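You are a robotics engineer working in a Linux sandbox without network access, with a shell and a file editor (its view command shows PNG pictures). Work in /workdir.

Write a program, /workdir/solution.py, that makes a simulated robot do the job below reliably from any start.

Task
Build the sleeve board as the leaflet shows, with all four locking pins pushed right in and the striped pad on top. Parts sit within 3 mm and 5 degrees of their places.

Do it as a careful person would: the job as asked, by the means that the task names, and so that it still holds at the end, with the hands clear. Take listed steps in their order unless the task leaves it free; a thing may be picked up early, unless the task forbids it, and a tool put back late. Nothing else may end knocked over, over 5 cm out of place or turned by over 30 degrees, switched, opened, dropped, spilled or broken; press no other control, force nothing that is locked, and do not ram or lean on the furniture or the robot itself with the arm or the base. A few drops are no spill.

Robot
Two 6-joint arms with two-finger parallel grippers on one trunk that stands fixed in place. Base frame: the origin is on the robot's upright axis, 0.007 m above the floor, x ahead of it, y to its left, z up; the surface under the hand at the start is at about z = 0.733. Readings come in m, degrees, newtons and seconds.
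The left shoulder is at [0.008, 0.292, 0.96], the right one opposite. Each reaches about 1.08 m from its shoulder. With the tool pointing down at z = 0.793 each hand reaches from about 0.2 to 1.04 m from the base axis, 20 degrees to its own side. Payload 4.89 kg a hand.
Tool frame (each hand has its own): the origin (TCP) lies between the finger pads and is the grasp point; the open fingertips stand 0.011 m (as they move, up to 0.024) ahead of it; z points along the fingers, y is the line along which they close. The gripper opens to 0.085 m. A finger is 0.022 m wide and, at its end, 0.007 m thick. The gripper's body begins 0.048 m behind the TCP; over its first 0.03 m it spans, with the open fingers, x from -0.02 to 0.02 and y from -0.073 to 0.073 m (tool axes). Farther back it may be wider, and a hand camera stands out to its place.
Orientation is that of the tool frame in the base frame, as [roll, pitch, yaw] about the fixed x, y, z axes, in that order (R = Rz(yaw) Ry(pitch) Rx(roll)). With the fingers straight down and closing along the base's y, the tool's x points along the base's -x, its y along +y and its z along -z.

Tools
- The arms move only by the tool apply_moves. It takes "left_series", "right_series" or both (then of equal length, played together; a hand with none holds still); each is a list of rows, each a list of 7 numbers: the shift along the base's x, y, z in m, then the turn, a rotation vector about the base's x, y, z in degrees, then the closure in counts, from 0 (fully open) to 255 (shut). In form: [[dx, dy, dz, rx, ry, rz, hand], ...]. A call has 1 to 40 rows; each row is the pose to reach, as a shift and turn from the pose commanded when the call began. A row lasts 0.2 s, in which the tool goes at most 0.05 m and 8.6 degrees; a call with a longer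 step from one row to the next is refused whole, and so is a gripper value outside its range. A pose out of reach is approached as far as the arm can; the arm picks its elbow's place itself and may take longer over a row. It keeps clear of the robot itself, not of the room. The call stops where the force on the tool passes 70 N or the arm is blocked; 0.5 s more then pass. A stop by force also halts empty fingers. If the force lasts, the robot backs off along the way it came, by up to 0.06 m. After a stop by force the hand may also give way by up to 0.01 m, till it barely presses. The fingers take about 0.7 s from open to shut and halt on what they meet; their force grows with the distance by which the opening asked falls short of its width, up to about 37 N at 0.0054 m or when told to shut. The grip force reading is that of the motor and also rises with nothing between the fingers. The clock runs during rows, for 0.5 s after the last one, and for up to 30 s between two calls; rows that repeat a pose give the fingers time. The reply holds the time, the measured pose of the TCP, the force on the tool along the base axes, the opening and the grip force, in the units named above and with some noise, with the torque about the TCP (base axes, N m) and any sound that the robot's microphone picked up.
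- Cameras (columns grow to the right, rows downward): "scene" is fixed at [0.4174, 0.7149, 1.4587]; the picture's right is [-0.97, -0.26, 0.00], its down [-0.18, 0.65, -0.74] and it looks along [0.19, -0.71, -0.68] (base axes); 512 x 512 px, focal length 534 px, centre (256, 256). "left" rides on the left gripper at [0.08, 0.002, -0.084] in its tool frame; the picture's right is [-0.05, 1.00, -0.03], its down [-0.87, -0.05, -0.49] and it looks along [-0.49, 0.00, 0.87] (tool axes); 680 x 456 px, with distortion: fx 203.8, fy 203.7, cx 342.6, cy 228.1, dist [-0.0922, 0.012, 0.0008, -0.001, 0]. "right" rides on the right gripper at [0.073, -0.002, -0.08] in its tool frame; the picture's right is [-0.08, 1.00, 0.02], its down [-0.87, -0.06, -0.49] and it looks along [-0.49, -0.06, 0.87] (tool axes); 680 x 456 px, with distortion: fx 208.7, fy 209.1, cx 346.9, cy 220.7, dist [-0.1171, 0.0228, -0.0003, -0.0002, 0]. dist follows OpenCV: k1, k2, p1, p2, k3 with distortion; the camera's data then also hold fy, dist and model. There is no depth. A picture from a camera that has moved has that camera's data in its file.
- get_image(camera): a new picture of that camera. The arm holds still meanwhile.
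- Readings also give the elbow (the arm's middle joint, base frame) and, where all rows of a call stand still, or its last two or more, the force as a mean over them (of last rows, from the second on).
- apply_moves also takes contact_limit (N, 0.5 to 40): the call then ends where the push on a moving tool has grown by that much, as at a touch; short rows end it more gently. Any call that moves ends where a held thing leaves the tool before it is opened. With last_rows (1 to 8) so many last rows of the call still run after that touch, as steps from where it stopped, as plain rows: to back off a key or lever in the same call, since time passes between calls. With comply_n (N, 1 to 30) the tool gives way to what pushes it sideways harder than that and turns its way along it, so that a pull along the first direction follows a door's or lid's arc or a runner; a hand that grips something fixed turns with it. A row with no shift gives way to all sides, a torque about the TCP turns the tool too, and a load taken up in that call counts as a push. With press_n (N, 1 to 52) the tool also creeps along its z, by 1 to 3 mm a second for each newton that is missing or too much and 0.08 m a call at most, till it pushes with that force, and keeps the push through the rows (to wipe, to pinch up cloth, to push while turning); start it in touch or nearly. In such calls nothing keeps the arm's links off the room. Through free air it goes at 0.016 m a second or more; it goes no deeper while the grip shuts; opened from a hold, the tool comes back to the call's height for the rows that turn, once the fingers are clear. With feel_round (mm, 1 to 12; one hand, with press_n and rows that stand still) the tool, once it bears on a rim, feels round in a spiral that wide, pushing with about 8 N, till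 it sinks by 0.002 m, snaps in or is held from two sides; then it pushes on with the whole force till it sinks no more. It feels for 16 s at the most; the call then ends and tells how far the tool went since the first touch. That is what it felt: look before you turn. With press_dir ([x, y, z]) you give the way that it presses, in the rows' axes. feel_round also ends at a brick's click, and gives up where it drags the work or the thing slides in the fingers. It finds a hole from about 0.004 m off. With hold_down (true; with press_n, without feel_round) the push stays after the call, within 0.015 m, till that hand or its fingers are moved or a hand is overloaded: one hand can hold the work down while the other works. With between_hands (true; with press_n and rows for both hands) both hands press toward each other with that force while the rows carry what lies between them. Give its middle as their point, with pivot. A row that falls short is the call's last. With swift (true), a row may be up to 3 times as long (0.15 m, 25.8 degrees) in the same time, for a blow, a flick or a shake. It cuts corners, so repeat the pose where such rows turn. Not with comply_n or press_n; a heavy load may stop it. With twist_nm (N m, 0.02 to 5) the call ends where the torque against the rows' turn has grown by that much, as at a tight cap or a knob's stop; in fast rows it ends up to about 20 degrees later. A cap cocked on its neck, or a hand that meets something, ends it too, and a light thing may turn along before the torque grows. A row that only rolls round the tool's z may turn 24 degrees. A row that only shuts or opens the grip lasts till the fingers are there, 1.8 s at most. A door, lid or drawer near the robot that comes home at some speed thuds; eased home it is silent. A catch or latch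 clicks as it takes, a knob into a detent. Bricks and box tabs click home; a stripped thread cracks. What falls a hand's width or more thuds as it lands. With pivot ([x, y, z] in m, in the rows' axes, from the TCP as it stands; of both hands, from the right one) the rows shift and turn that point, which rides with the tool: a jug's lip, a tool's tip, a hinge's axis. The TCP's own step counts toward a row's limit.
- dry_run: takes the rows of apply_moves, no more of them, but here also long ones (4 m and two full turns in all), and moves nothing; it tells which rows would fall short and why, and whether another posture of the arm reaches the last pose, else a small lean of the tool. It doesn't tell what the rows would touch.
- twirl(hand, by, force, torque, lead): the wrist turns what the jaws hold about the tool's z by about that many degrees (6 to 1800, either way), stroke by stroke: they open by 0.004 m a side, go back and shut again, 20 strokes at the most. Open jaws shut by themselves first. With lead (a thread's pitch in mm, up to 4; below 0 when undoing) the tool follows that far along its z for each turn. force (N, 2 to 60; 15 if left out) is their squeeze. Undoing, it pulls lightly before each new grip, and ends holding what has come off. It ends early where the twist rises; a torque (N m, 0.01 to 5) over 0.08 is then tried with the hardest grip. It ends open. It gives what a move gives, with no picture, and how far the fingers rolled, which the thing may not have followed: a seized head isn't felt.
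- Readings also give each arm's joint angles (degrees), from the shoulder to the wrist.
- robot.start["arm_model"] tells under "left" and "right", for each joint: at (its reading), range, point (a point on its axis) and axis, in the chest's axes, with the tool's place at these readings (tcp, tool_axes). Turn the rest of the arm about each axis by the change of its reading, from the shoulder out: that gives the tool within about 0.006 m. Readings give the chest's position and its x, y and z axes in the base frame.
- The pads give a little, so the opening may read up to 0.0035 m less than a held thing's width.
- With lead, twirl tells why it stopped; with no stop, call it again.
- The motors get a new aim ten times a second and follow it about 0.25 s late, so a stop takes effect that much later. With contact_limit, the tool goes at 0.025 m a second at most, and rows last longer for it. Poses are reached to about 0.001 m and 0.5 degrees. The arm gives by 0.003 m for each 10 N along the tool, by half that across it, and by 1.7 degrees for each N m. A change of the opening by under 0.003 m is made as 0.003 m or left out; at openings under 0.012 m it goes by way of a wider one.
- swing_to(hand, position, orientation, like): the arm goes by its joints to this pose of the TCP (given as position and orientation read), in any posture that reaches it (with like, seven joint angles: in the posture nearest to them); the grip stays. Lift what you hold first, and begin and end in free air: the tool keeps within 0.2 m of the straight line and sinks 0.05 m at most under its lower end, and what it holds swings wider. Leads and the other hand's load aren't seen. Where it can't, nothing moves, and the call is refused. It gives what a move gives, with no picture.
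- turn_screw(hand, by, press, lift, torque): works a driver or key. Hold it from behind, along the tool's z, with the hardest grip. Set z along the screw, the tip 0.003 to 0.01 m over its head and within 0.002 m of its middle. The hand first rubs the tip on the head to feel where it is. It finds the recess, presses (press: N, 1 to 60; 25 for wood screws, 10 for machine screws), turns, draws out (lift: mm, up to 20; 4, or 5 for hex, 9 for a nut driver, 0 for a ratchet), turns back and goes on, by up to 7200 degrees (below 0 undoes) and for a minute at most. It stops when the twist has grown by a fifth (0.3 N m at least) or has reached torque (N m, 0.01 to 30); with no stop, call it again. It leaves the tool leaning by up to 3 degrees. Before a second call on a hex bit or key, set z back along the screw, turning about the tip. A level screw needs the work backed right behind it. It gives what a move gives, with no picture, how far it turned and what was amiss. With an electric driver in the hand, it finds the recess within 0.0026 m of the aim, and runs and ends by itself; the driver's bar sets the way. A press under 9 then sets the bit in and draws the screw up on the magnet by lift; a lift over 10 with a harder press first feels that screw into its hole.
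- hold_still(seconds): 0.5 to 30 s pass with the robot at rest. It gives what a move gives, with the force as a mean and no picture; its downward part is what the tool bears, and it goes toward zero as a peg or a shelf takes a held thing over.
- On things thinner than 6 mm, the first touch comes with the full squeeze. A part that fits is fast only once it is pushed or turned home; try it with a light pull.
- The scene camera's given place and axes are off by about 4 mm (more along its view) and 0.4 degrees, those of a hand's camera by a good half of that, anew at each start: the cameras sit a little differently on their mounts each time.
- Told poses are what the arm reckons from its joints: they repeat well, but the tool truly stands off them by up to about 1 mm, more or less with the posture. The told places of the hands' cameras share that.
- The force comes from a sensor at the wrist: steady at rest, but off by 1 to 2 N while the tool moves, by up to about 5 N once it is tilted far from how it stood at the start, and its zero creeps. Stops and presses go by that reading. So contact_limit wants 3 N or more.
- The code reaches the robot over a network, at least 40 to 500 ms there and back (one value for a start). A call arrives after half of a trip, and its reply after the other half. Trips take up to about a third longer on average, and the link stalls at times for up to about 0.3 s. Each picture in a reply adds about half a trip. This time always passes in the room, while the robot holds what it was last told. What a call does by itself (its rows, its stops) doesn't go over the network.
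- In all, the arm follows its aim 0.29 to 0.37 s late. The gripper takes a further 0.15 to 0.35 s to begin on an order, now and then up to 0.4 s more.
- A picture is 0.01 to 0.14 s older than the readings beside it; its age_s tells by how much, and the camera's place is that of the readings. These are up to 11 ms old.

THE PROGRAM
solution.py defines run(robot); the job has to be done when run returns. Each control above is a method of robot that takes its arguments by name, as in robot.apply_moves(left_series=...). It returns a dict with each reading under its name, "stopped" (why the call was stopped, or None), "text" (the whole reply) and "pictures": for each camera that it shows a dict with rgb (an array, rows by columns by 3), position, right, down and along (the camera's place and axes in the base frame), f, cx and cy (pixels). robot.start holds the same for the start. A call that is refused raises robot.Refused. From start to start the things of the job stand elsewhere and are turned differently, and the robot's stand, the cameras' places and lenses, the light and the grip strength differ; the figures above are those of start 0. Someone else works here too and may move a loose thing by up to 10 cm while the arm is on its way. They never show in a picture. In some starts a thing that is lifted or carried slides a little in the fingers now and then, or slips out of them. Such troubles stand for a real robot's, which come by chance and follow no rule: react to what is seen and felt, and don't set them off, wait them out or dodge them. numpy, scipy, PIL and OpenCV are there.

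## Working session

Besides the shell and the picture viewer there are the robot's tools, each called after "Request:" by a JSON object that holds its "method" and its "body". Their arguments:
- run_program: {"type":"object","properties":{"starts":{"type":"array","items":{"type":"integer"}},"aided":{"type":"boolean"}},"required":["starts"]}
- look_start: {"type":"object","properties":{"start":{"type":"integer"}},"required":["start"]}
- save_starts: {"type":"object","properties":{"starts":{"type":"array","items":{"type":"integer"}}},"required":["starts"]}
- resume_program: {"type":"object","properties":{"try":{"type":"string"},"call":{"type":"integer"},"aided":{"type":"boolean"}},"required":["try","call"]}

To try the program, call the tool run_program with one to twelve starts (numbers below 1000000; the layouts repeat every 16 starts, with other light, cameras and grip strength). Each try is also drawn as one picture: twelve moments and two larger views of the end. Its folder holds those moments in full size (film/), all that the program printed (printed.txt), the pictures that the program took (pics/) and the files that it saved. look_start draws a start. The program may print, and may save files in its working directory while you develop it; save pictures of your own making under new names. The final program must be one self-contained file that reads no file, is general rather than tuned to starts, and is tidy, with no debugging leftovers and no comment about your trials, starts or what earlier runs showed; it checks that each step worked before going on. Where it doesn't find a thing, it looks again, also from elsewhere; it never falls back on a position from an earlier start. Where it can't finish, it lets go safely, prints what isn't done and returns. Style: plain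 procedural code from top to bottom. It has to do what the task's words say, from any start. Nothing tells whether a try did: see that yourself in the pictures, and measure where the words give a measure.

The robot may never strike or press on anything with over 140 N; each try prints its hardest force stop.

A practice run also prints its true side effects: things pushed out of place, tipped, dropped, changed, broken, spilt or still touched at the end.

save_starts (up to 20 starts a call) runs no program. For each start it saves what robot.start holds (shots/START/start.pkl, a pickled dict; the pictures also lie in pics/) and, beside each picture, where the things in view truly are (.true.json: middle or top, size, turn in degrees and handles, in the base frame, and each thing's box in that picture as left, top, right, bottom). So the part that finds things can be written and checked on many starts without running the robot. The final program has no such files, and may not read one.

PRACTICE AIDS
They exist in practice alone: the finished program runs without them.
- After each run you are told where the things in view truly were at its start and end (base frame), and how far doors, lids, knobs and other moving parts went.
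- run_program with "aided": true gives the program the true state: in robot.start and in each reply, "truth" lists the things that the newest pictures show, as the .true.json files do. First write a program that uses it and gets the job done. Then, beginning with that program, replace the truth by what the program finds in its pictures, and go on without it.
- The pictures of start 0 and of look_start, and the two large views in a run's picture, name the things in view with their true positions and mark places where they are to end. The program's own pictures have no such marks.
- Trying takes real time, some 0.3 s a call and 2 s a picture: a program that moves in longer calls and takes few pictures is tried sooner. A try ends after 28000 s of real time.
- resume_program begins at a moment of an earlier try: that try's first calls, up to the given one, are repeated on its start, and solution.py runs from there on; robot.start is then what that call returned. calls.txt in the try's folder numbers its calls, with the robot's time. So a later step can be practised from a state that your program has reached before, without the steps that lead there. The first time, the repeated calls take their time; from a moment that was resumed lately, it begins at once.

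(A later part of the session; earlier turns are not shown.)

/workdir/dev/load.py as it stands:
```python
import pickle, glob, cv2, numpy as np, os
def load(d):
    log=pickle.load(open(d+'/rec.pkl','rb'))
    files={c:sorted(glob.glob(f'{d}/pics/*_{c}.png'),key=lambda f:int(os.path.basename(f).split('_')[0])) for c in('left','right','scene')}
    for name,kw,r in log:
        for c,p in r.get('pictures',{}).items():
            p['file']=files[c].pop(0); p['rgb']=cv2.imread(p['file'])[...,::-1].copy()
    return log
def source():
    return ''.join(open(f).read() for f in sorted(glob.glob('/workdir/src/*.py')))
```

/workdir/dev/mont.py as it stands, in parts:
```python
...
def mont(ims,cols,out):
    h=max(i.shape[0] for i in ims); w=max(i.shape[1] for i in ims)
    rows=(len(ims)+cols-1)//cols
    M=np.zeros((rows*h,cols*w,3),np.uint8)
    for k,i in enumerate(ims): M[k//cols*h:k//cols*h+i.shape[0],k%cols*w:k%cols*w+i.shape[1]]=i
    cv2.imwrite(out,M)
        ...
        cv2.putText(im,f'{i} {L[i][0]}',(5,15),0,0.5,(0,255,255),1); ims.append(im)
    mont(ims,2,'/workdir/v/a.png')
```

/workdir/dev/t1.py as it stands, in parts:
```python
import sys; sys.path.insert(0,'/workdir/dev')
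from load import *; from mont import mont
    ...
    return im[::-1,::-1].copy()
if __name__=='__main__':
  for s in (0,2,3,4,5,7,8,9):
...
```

Request:
{"method": "run_program", "body": {"starts": [0], "aided": true}}

```text
start 0: the program crashed; ended at 169 s after 69 calls; force stops 0; side effects: sb knee is still touched; picture: runs/007_start0/film.png
truly, at the start (base frame, m): base board middle [0.633, -0.068, 0.745], turned -87.0 degrees; straight post middle [0.519, 0.053, 0.799], turned 129.0 degrees; knee post middle [0.563, 0.299, 0.793], turned -90.0 degrees; arm board middle [0.751, -0.066, 0.743], turned -93.0 degrees; locking pin middle [0.745, -0.351, 0.751], turned -99.0 degrees; locking pin middle [0.736, -0.403, 0.751], turned -99.0 degrees; locking pin middle [0.728, -0.456, 0.751], turned -99.0 degrees; locking pin middle [0.72, -0.509, 0.751], turned -99.0 degrees; dowel middle [0.54, -0.095, 0.747], turned 176.0 degrees; dowel middle [0.497, -0.272, 0.747], turned 139.0 degrees; striped pad middle [0.863, -0.101, 0.743], turned -87.0 degrees; pin rest middle [0.733, -0.43, 0.743], turned -99.0 degrees; post holder middle [0.764, 0.281, 0.746], turned -97.0 degrees
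truly, at the end (base frame, m): base board middle [0.633, -0.068, 0.745], turned -87.0 degrees; straight post middle [0.63, 0.011, 0.787], turned -75.0 degrees; knee post middle [0.632, -0.043, 0.883], turned -86.0 degrees; arm board middle [0.751, -0.066, 0.743], turned -93.0 degrees; locking pin middle [0.72, -0.509, 0.751], turned -99.0 degrees; dowel middle [0.54, -0.095, 0.747], turned 176.0 degrees; dowel middle [0.497, -0.272, 0.747], turned 139.0 degrees; striped pad middle [0.863, -0.101, 0.743], turned -87.0 degrees; post holder middle [0.764, 0.281, 0.746], turned -97.0 degrees; sleeve board leaflet middle [1.029, -0.055, 0.866], turned -92.0 degrees
0.3   0.07]
 base [-0.12 -0.99  0.42] [-0.01  0.   -0.05]
 like 0.68 0.97
 in hand [-0.66 -0.04 -0.26] [0.18 0.44 0.07]
 base [ 0.12  0.72 -0.04] [-0.01 -0.01  0.07]
 like 0.68 0.90
 f0 [-0.4 -0.2 -2.1]
  aim -17.1 at -19.9 [-0.3 -0.2  5.4] None 
  aim -13.3 at -19.8 [ 0.  -0.3  2.8] stopped in row 3 (left hand): the force on the tool changed by as much as was asked; the commanded pose now lies on the row's line, as far along as the tool got 
  aim -9.5 at -19.7 [ 0.2 -0.6  2.9] stopped in row 3 (left hand): the force on the tool changed by as much as was asked; the commanded pose now lies on the row's line, as far along as the tool got 
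  aim -5.8 at -19.5 [ 0.5 -0.6  3. ] stopped in row 3 (left hand): the force on the tool changed by as much as was asked; the commanded pose now lies on the row's line, as far along as the tool got 
  aim -2.0 at -19.4 [-0.5 -0.8  3.7] stopped in row 2 (left hand): the force on the tool changed by as much as was asked; the commanded pose now lies on the row's line, as far along as the tool got 
  aim 0.0 at -19.5 [ 0.  -0.3  2.3] stopped in row 2 (left hand): the force on the tool changed by as much as was asked; the commanded pose now lies on the row's line, as far along as the tool got 
  aim 2.0 at -19.3 [-0.2 -0.8  2.4] stopped in row 2 (left hand): the force on the tool changed by as much as was asked; the commanded pose now lies on the row's line, as far along as the tool got 
 in hand [-0.3   0.36  0.01] [ 0.43 -0.92  0.08]
 base [-0.   -0.12  0.07] [-0.   -0.02  0.02]
 like 0.75 0.98
 seated [-2.01  0.03 19.25] [ 0.33 -1.34  0.22]
knee call 60 ('right', array([ 0.,  0., -1.]))
 refit [ 0.39  1.46 -0.87] [0.53 0.53 0.12]
 like 0.8873239436619719
 open 0.05610876364419774 0.0564
None
 width 0.034108763644197744 0.034 36.6 [-1.2 -0.8 -0.4]
real 126 s, cpu 40 s
Traceback (most recent call last):
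  File "solution.py", line 1148, in run
    _run(rec)
    ~~~~^^^^^
  File "solution.py", line 1123, in run
    for name in ('post','knee',*PINS[:2],'arm',*PINS[2:],*DOWELS,'pad'): mount(job,name)
                                                                         ~~~~~^^^^^^^^^^
  File "solution.py", line 1105, in mount
    else: raise Exception('no way')
          ^^^^^^^^^^^^^^^^^^^^^^^^^
Exception: no way
```

```bash
cd /workdir && head -9 runs/007_start0/printed.txt | cut -c1-420; cat > dev/replay.py <<'EOF'
"""usage: replay(dir, stop_call) -> (namespace, job); runs the run's own solution.py against its recorded replies"""
import sys; sys.path.insert(0,'/workdir/dev')
from load import *; from mont import mont
import io, contextlib
class Stop(BaseException): pass
class Refused(Exception): pass
class Fake:
    Refused=Refused
    def __init__(s,log,stop): s.log=log; s.start=log[0][2]; s.i=0; s.stop=stop
    def __getattr__(s,name):
        def call(**kw):
            s.i+=1
            if s.i>=min(len(s.log),s.stop): raise Stop()
            n,k,r=s.log[s.i]
            if n!=name: print('DIVERGED at',s.i,file=sys.stderr); raise Stop()
            if 'refused' in r: raise Refused(r['refused'])
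            return r
        return call
def calls(d,a=0,b=9999):
    L=pickle.load(open(d+'/rec.pkl','rb'))
    for i,(n,k,r) in enumerate(L):
        if a<=i<=b:
            hs=[h for h in('left','right') if h+'_series' in k]
            print(i,n[:5],k.get('camera',''),r.get('clock',''),*[f"{h[0]} n{len(k[h+'_series'])} {r.get(h+'_position')} F{r.get(h+'_force')} w{r.get(h+'_width')}" for h in hs],{a:b for a,b in k.items() if 'series' not in a and a!='camera'} or '',(r.get('stopped') or '')[11:70],r.get('refused',''),[l for l in r.get('text','').split('\n') if 'sound' in l or 'heard' in l] or '')
def pics(d,idx,crop=(130,370,180,500),k=1.5,cols=3):
    L=load(d); ims=[]
    for i in idx:
        for c,p in L[i][2]['pictures'].items():
            im=p['rgb'][::-1,::-1,::-1][crop[0]:crop[1],crop[2]:crop[3]] if c!='scene' else p['rgb'][...,::-1]
            im=cv2.resize(im,None,fx=k,fy=k,interpolation=cv2.INTER_CUBIC); cv2.putText(im,f'{i} {c}',(5,15),0,0.5,(0,255,255),1); ims.append(im)
    mont(ims,min(cols,len(ims)),'/workdir/v/a.png')
if __name__=='__main__':
    d=sorted(glob.glob('/workdir/runs/'+sys.argv[2]))[-1]
    if sys.argv[1]=='calls': calls(d,*map(int,sys.argv[3:]))
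    else: pics(d,[int(a) for a in sys.argv[3:]])
EOF
python3 dev/replay.py calls 007_start0 36 50; python3 dev/replay.py calls 007_start0 66 70
```

```text
True 0.7320527562687835 1.0658988638811795 {'left': array([ 2.01, -2.15, -5.22, -0.1 , -4.14, -0.32]), 'right': array([-2.36,  1.07, -0.8 , -0.4 , -4.52,  1.19])} ['base', 'holder', 'arm', 'rest', 'post', 'pad', 'knee', 'pin 1', 'pin 2', 'pin 3', 'pin 4', 'dowel 1', 'dowel 2']
post call 36 ('left', array([-0.,  0., -1.]))
 refit [-1.85 -0.11 -1.34] [ 0.01 -0.05  0.12]
 like 0.811965811965812
 open 0.05610876364419774 0.0564
None
 width 0.034108763644197744 0.034 37.1 [-0.9  0.3 -0.3]
 in hand [0.21 0.44 0.46] [-0.42 -0.3   0.07]
 base [-0.12 -0.99  0.42] [-0.01  0.   -0.05]
36 apply  106.9 r n14 [0.3399, -0.4207, 1.0312] F[-0.2, 0.1, -0.6] w0.0851    
37 apply  108.2 l n2 [0.3389, 0.42, 1.0297] F[0.0, 0.1, -0.6] w0.0851    
38 apply  111.5 l n12 [0.5189, 0.0531, 0.8784] F[-0.9, 0.1, -0.4] w0.0851    
39 get_i left     
40 apply  113.8 l n2 [0.519, 0.0532, 0.8785] F[-1.0, 0.3, -0.5] w0.0564    
41 apply  115.3 l n3 [0.5198, 0.0514, 0.8677] F[-0.4, 0.1, -0.8] w0.0564    
42 apply  117.6 l n4 [0.5197, 0.052, 0.8372] F[-0.6, 0.5, -0.4] w0.0564 {'contact_limit': 8}   
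43 apply  119.5 l n2 [0.5196, 0.052, 0.8373] F[-0.9, 0.3, -0.3] w0.034    
44 apply  121.2 l n4 [0.5201, 0.0523, 0.8671] F[-0.7, 0.0, -2.2] w0.034    
45 apply  124.3 l n11 [0.6222, 0.0866, 0.8778] F[-0.8, 0.3, -2.5] w0.034    
46 get_i left     
47 apply  126.3 l n3 [0.6236, 0.0862, 0.8653] F[-0.4, -0.1, -1.3] w0.034    
48 get_i left     
49 apply  128.2 l n3 [0.6235, 0.0872, 0.8654] F[-0.4, -0.2, -2.1] w0.034    
50 apply  129.7 l n3 [0.6232, 0.0867, 0.8615] F[-0.7, -0.4, 3.3] w0.034 {'contact_limit': 15}   
66 apply  158.6 r n4 [0.5632, 0.3206, 0.8376] F[-1.1, -0.2, -0.6] w0.0564 {'contact_limit': 8}   
67 apply  161.1 r n2 [0.5633, 0.3205, 0.8378] F[-1.2, -0.8, -0.4] w0.034    
68 apply  162.8 r n4 [0.5634, 0.3202, 0.8675] F[-1.4, -0.7, -3.3] w0.034    
69 apply  168.9 r n25 [0.6303, -0.0103, 0.9014] F[-3.9, -1.3, 45.4] w0.034    
```

View /workdir/runs/007_start0/film.png

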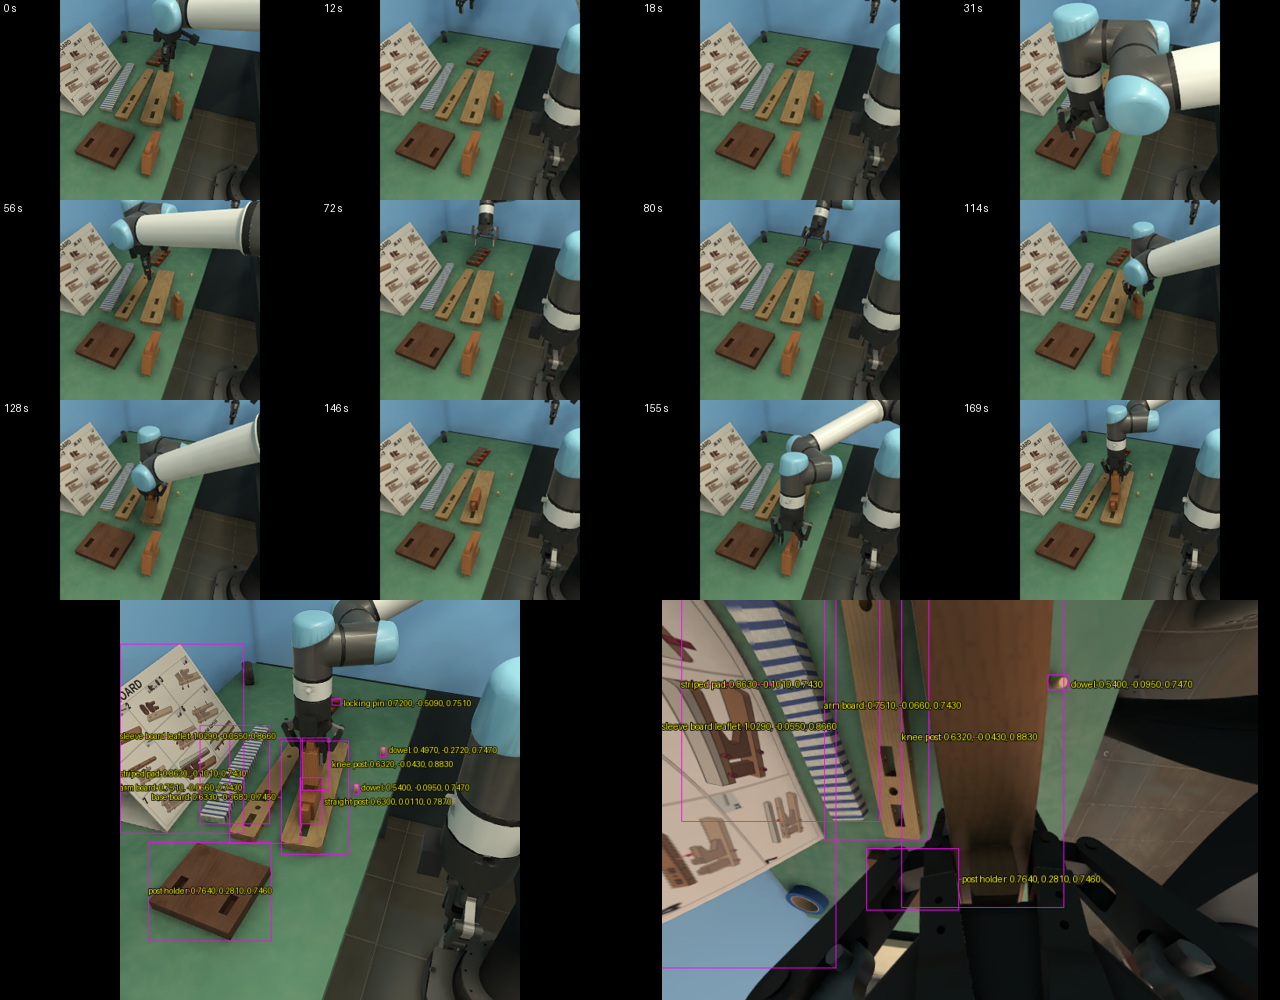

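```bash
cd /workdir && wc -l src/*.py dev/*.py && cat src/00_head.py src/10_geometry.py src/20_shapes.py src/30_arms.py
```

```text
   15 src/00_head.py
   51 src/10_geometry.py
  111 src/20_shapes.py
   89 src/30_arms.py
  236 src/40_views.py
  234 src/50_find.py
  153 src/60_moves.py
   84 src/70_survey.py
  107 src/80_handle.py
   31 dev/base0.py
   23 dev/cam.py
   17 dev/exp1.py
   44 dev/exp2.py
  150 dev/geofit.py
   27 dev/harness.py
   10 dev/load.py
   16 dev/mont.py
   35 dev/replay.py
   60 dev/t1.py
   15 dev/t2.py
   10 dev/t3.py
    7 dev/truth.py
 1525 total
"""Builds the sleeve board: base, two posts, two pins, arm board, two pins, two dowels, pad."""
import copy
import functools
import itertools

import cv2
import numpy as np
from scipy import ndimage
from scipy.spatial import ConvexHull
from scipy.spatial.distance import cdist
from scipy.spatial.transform import Rotation

X, Y, Z = np.eye(3)
HANDS = ("left", "right")

# ---------------------------------------------------------------- geometry

def unit(v):
    v = np.asarray(v, float)
    return v / np.maximum(np.linalg.norm(v, axis=-1, keepdims=True), 1e-12)


def turn(axis, degrees):
    return Rotation.from_rotvec(np.asarray(axis, float) * np.radians(degrees)).as_matrix()


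def rotvec(R):
    return Rotation.from_matrix(R).as_rotvec(degrees=True)


def frame(p=(0, 0, 0), R=np.eye(3)):
    T = np.eye(4)
    T[:3, :3], T[:3, 3] = R, p
    return T


def inverse(T):
    return frame(-T[:3, :3].T @ T[:3, 3], T[:3, :3].T)


def place(T, points):
    return np.asarray(points, float) @ T[:3, :3].T + T[:3, 3]


def shifted(T, by):
    return frame(T[:3, 3] + by, T[:3, :3])


def heading(v):
    return np.degrees(np.arctan2(v[1], v[0]))


def angle_between(a, b):
    return np.degrees(np.arccos(np.clip(unit(a) @ unit(b), -1, 1)))


def swing(a, b):
    """The smallest rotation that takes direction a to direction b."""
    return turn(unit(np.cross(a, b)), angle_between(a, b))


def apart(A, B):
    """Distance and angle between two poses."""
    return np.linalg.norm(A[:3, 3] - B[:3, 3]), np.linalg.norm(rotvec(A[:3, :3] @ B[:3, :3].T))


# ---------------------------------------------------------------- the kit
# Sizes are those of a kit of scale 1; the scale of the kit at hand is measured.
# Boards have x from the slots to the far end and z up from their underside, posts have
# their origin midway between the tenons, pins and dowels have z along their axis.

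SLOTS = (-0.145, -0.060)
DOWEL_HOLES = (-0.103, 0.100)
BASE_TOP, BASE_HALF_WIDTH, BOARD = 0.023, 0.045, 0.020
SHOULDER, TENON_END = 0.042, 0.062
ARM_LEVEL = BASE_TOP + 2 * SHOULDER
PIN_HEAD, PIN_LENGTH = 0.020, 0.080
DOWEL_HALF = 0.013


def arm_half_width(x):
    return 0.026 - 0.004 * x / 0.19


def box(xs, ys, zs):
    return np.array(list(itertools.product(xs, ys, zs)), float)


def ring(centre, a, b, radius, corners=16):
    t = np.arange(corners) * 2 * np.pi / corners
    return np.array(centre) + radius * (np.outer(np.cos(t), a) + np.outer(np.sin(t), b))


def lathed(profile):
    return np.vstack([ring((0, 0, z), X, Y, radius, 20) for z, radius in profile])


def plank(half_widths, radii, zs, inset=0.0):
    """Corner points of a board with rounded corners; each pair is (slot end, far end)."""
    points = []
    for end, half_width, radius in zip((-1, 1), half_widths, radii):
        half_width -= end * radius * (half_widths[1] - half_widths[0]) / 0.38
        for t, side, z in itertools.product(np.linspace(0, np.pi / 2, 6), (-1, 1), zs):
            points.append((end * (0.19 - radius + (radius - inset) * np.cos(t)),
                           side * (half_width - radius + (radius - inset) * np.sin(t)), z))
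    return np.array(points)


def make_shape(pieces, rims=()):
    """A shape from convex pieces and the rims of its holes, with samples along its edges."""
    hulls = [ConvexHull(piece) for piece in pieces]
    solids = [np.unique(hull.equations.round(6), axis=0) for hull in hulls]
    edges = []
    for hull, solid in zip(hulls, solids):
        for face, neighbours in enumerate(hull.neighbors):
            for corner, other in enumerate(neighbours):
                n1, n2 = hull.equations[face, :3], hull.equations[other, :3]
                if other > face and n1 @ n2 < 0.9999:
                    a, b = hull.points[np.delete(hull.simplices[face], corner)]
                    edges.append((a, b, n1, n2, [s for s in solids if s is not solid]))
    for rim, normal in rims:
        edges += [(a, b, normal, normal, []) for a, b in zip(rim, np.roll(rim, 1, 0))]
    rows = []
    for a, b, n1, n2, others in edges:
        count = max(1, round(np.linalg.norm(b - a) / 0.0025))
        for t in (np.arange(count) + 0.5) / count:
            p = a + t * (b - a)
            if all((s[:, :3] @ p + s[:, 3]).max() > 1e-5 for s in others):
                rows.append([p, unit(b - a), n1, n2])
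    points, along, n1, n2 = np.array(rows).transpose(1, 0, 2)
    corners = np.vstack(pieces)
    return dict(points=points, along=along, n1=n1, n2=n2, solids=solids, pieces=pieces,
                sharp=((n1 * n2).sum(1) < 0.6) | (n1 == n2).all(1), corners=corners,
                radius=np.linalg.norm(corners, axis=1).max())


def make_shapes():
    def slots(z):
        return [(box((x - 0.0204, x + 0.0204), (-0.0083, 0.0083), (z,))[[0, 1, 3, 2]], Z)
                for x in SLOTS]

    def cross_hole(x, half_width, z, radius):
        return [(ring((x, side * half_width, z), X, Z, radius, 10), side * Y) for side in (-1, 1)]

    tenons = [np.vstack([box((-0.02, 0.02), (-0.008, 0.008), (up * SHOULDER, up * 0.058)),
                         box((-0.0186, 0.0186), (-0.0066, 0.0066), (up * TENON_END,))])
              for up in (-1, 1)]
    tenon_holes = cross_hole(0, 0.008, -0.0523, 0.0039) + cross_hole(0, 0.008, 0.0523, 0.0039)
    horns = [np.vstack([box((0.036,), (-0.016, 0.016), (up * 0.013, up * SHOULDER)),
                        box((0.100,), (-0.016, 0.016), (up * 0.031, up * SHOULDER))])
             for up in (-1, 1)]
    base_rims, arm_rims = slots(BASE_TOP), slots(BOARD)
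    for x in SLOTS:
        base_rims += cross_hole(x, BASE_HALF_WIDTH, BASE_TOP - BOARD / 2, 0.0035)
        arm_rims += cross_hole(x, arm_half_width(x), BOARD / 2, 0.0035)
    arm_rims += [(ring((x, 0, BOARD), X, Y, 0.0064), Z) for x in DOWEL_HOLES]
    tapered = (0.030, 0.022), (0.006, 0.020)
    return dict(
        base=make_shape([plank((0.045, 0.045), (0.012, 0.012), (0.003, BASE_TOP))], base_rims),
        arm=make_shape([plank(*tapered, (0, BOARD))], arm_rims),
        pad=make_shape([np.vstack([plank(*tapered, (0, 0.017)), plank(*tapered, (BOARD,), 0.002)])]),
        post=make_shape([box((-0.028, 0.028), (-0.016, 0.016), (-SHOULDER, SHOULDER))] + tenons,
                        tenon_holes),
        knee=make_shape([box((-0.028, 0.036), (-0.016, 0.016), (-SHOULDER, SHOULDER))]
                        + horns + tenons, tenon_holes),
        pin=make_shape([lathed([(0, 0.008), (PIN_HEAD, 0.008)]),
                        lathed([(PIN_HEAD, 0.003), (0.073, 0.003), (PIN_LENGTH, 0.001)])]),
        dowel=make_shape([lathed([(-DOWEL_HALF, 0.0044), (-0.0097, 0.006),
                                  (0.0097, 0.006), (DOWEL_HALF, 0.0044)])]),
        holder=make_shape([box((-0.0775, 0.0775), (-0.085, 0.085), (0, 0.025))]),
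        rest=make_shape([box((-0.095, 0.095), (-0.017, 0.039), (0, 0.020)),
                         box((-0.095, 0.095), (-0.039, -0.017), (0, 0.004))]))


SHAPES = make_shapes()


# ---------------------------------------------------------------- the arms

UPPER_ARM, FOREARM, WRIST_SIDE, WRIST_AHEAD, TOOL_LENGTH = 0.425, 0.392, 0.134, 0.100, 0.242
JOINT_LOW = np.array([-160, -80, 12, -60, 15, -171])
JOINT_HIGH = np.array([160, 108, 156, 267, 165, 171])
FULL_OPENING = 0.085
DOWN = np.diag([-1.0, 1.0, -1.0])


def side_of(hand):
    return 1 if hand == "left" else -1


def other_hand(hand):
    return HANDS[hand == "left"]


def tool_pose(job, hand):
    reading = job["reading"]
    return frame(reading[hand + "_position"],
                 Rotation.from_euler("xyz", reading[hand + "_orientation"], degrees=True).as_matrix())


def tool_force(job, hand):
    return np.array(job["reading"][hand + "_force"])


def opening(job, hand):
    return job["reading"][hand + "_width"]


def pointing(yaw=0.0, lean=0.0):
    """Fingers down, leaning ahead (away from the camera) by lean, then turned by yaw."""
    return turn(Z, yaw) @ turn(Y, -lean) @ DOWN


def posture(job, hand, T):
    """Joint angles and link end points that bring the tool to T; None if it is out of reach."""
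    mirror = np.array([1.0, -side_of(hand), 1.0])
    tool_x, tool_z = T[:3, 0] * mirror, T[:3, 2] * mirror
    wrist = (T[:3, 3] - job["shoulder"][hand]) * mirror - TOOL_LENGTH * tool_z
    spread = np.hypot(wrist[0], wrist[1])
    if spread < 1.5 * WRIST_SIDE:
        return None
    azimuth = np.arctan2(wrist[1], wrist[0]) - np.arcsin(WRIST_SIDE / spread)
    ahead = np.array([np.cos(azimuth), np.sin(azimuth), 0])
    across = np.array([-ahead[1], ahead[0], 0])
    pitch = np.arctan2(tool_z @ ahead, -tool_z[2])
    link = np.cos(pitch) * ahead + np.sin(pitch) * Z
    knuckle = wrist - WRIST_AHEAD * link - WRIST_SIDE * across
    bend = (knuckle @ knuckle - UPPER_ARM ** 2 - FOREARM ** 2) / (2 * UPPER_ARM * FOREARM)
    if abs(bend) > 1:
        return None
    bend = np.arccos(bend)
    lift = (np.arctan2(knuckle @ ahead, knuckle[2])
            - np.arctan2(FOREARM * np.sin(bend), UPPER_ARM + FOREARM * np.cos(bend)))
    roll = np.arctan2(mirror[1] * (T[:3, 1] * mirror) @ link, -tool_x @ link)
    joints = np.degrees([azimuth, lift, bend, lift + bend + pitch,
                         np.arccos(np.clip(tool_z @ across, -1, 1)), roll])
    if (joints < JOINT_LOW).any() or (joints > JOINT_HIGH).any():
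        return None
    elbow = UPPER_ARM * (np.sin(lift) * ahead + np.cos(lift) * Z)
    offset = WRIST_SIDE * across
    links = [(offset, elbow + offset), (elbow, knuckle), (knuckle, knuckle + offset),
             (knuckle + offset, wrist), (wrist, wrist + 0.07 * tool_z)]
    return joints, np.array(links) * mirror + job["shoulder"][hand]


def fingertip(width):
    """How far the fingertips stand ahead of the TCP at this opening."""
    return np.sqrt(0.057 ** 2 - (width / 2 - 0.006) ** 2) - 0.0328


def hand_pieces(width):
    """The fingers (first two), their links and the gripper's body as boxes in the tool frame."""
    tip, y = fingertip(width), width / 2

    def taper(half, near, near_z, far, far_z):
        return np.stack([box((-half, half), near, (near_z,)), box((-half, half), far, (far_z,))],
                        1).reshape(8, 3)

    finger = [taper(0.011, (y, y + 0.015), tip - 0.038, (y, y + 0.008), tip),
              taper(0.014, (y + 0.006, y + 0.032), tip - 0.066, (y + 0.002, y + 0.022), tip - 0.036),
              taper(0.020, (0.006, y + 0.030), -0.090, (y + 0.002, y + 0.022), tip - 0.040)]
    return ([piece * (1, side, 1) for piece in finger for side in (-1, 1)]
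            + [box((-0.020, 0.020), (-0.030, 0.030), (-0.075, -0.047)),
               box((-0.039, 0.039), (-0.043, 0.043), (-0.170, -0.072))])
```

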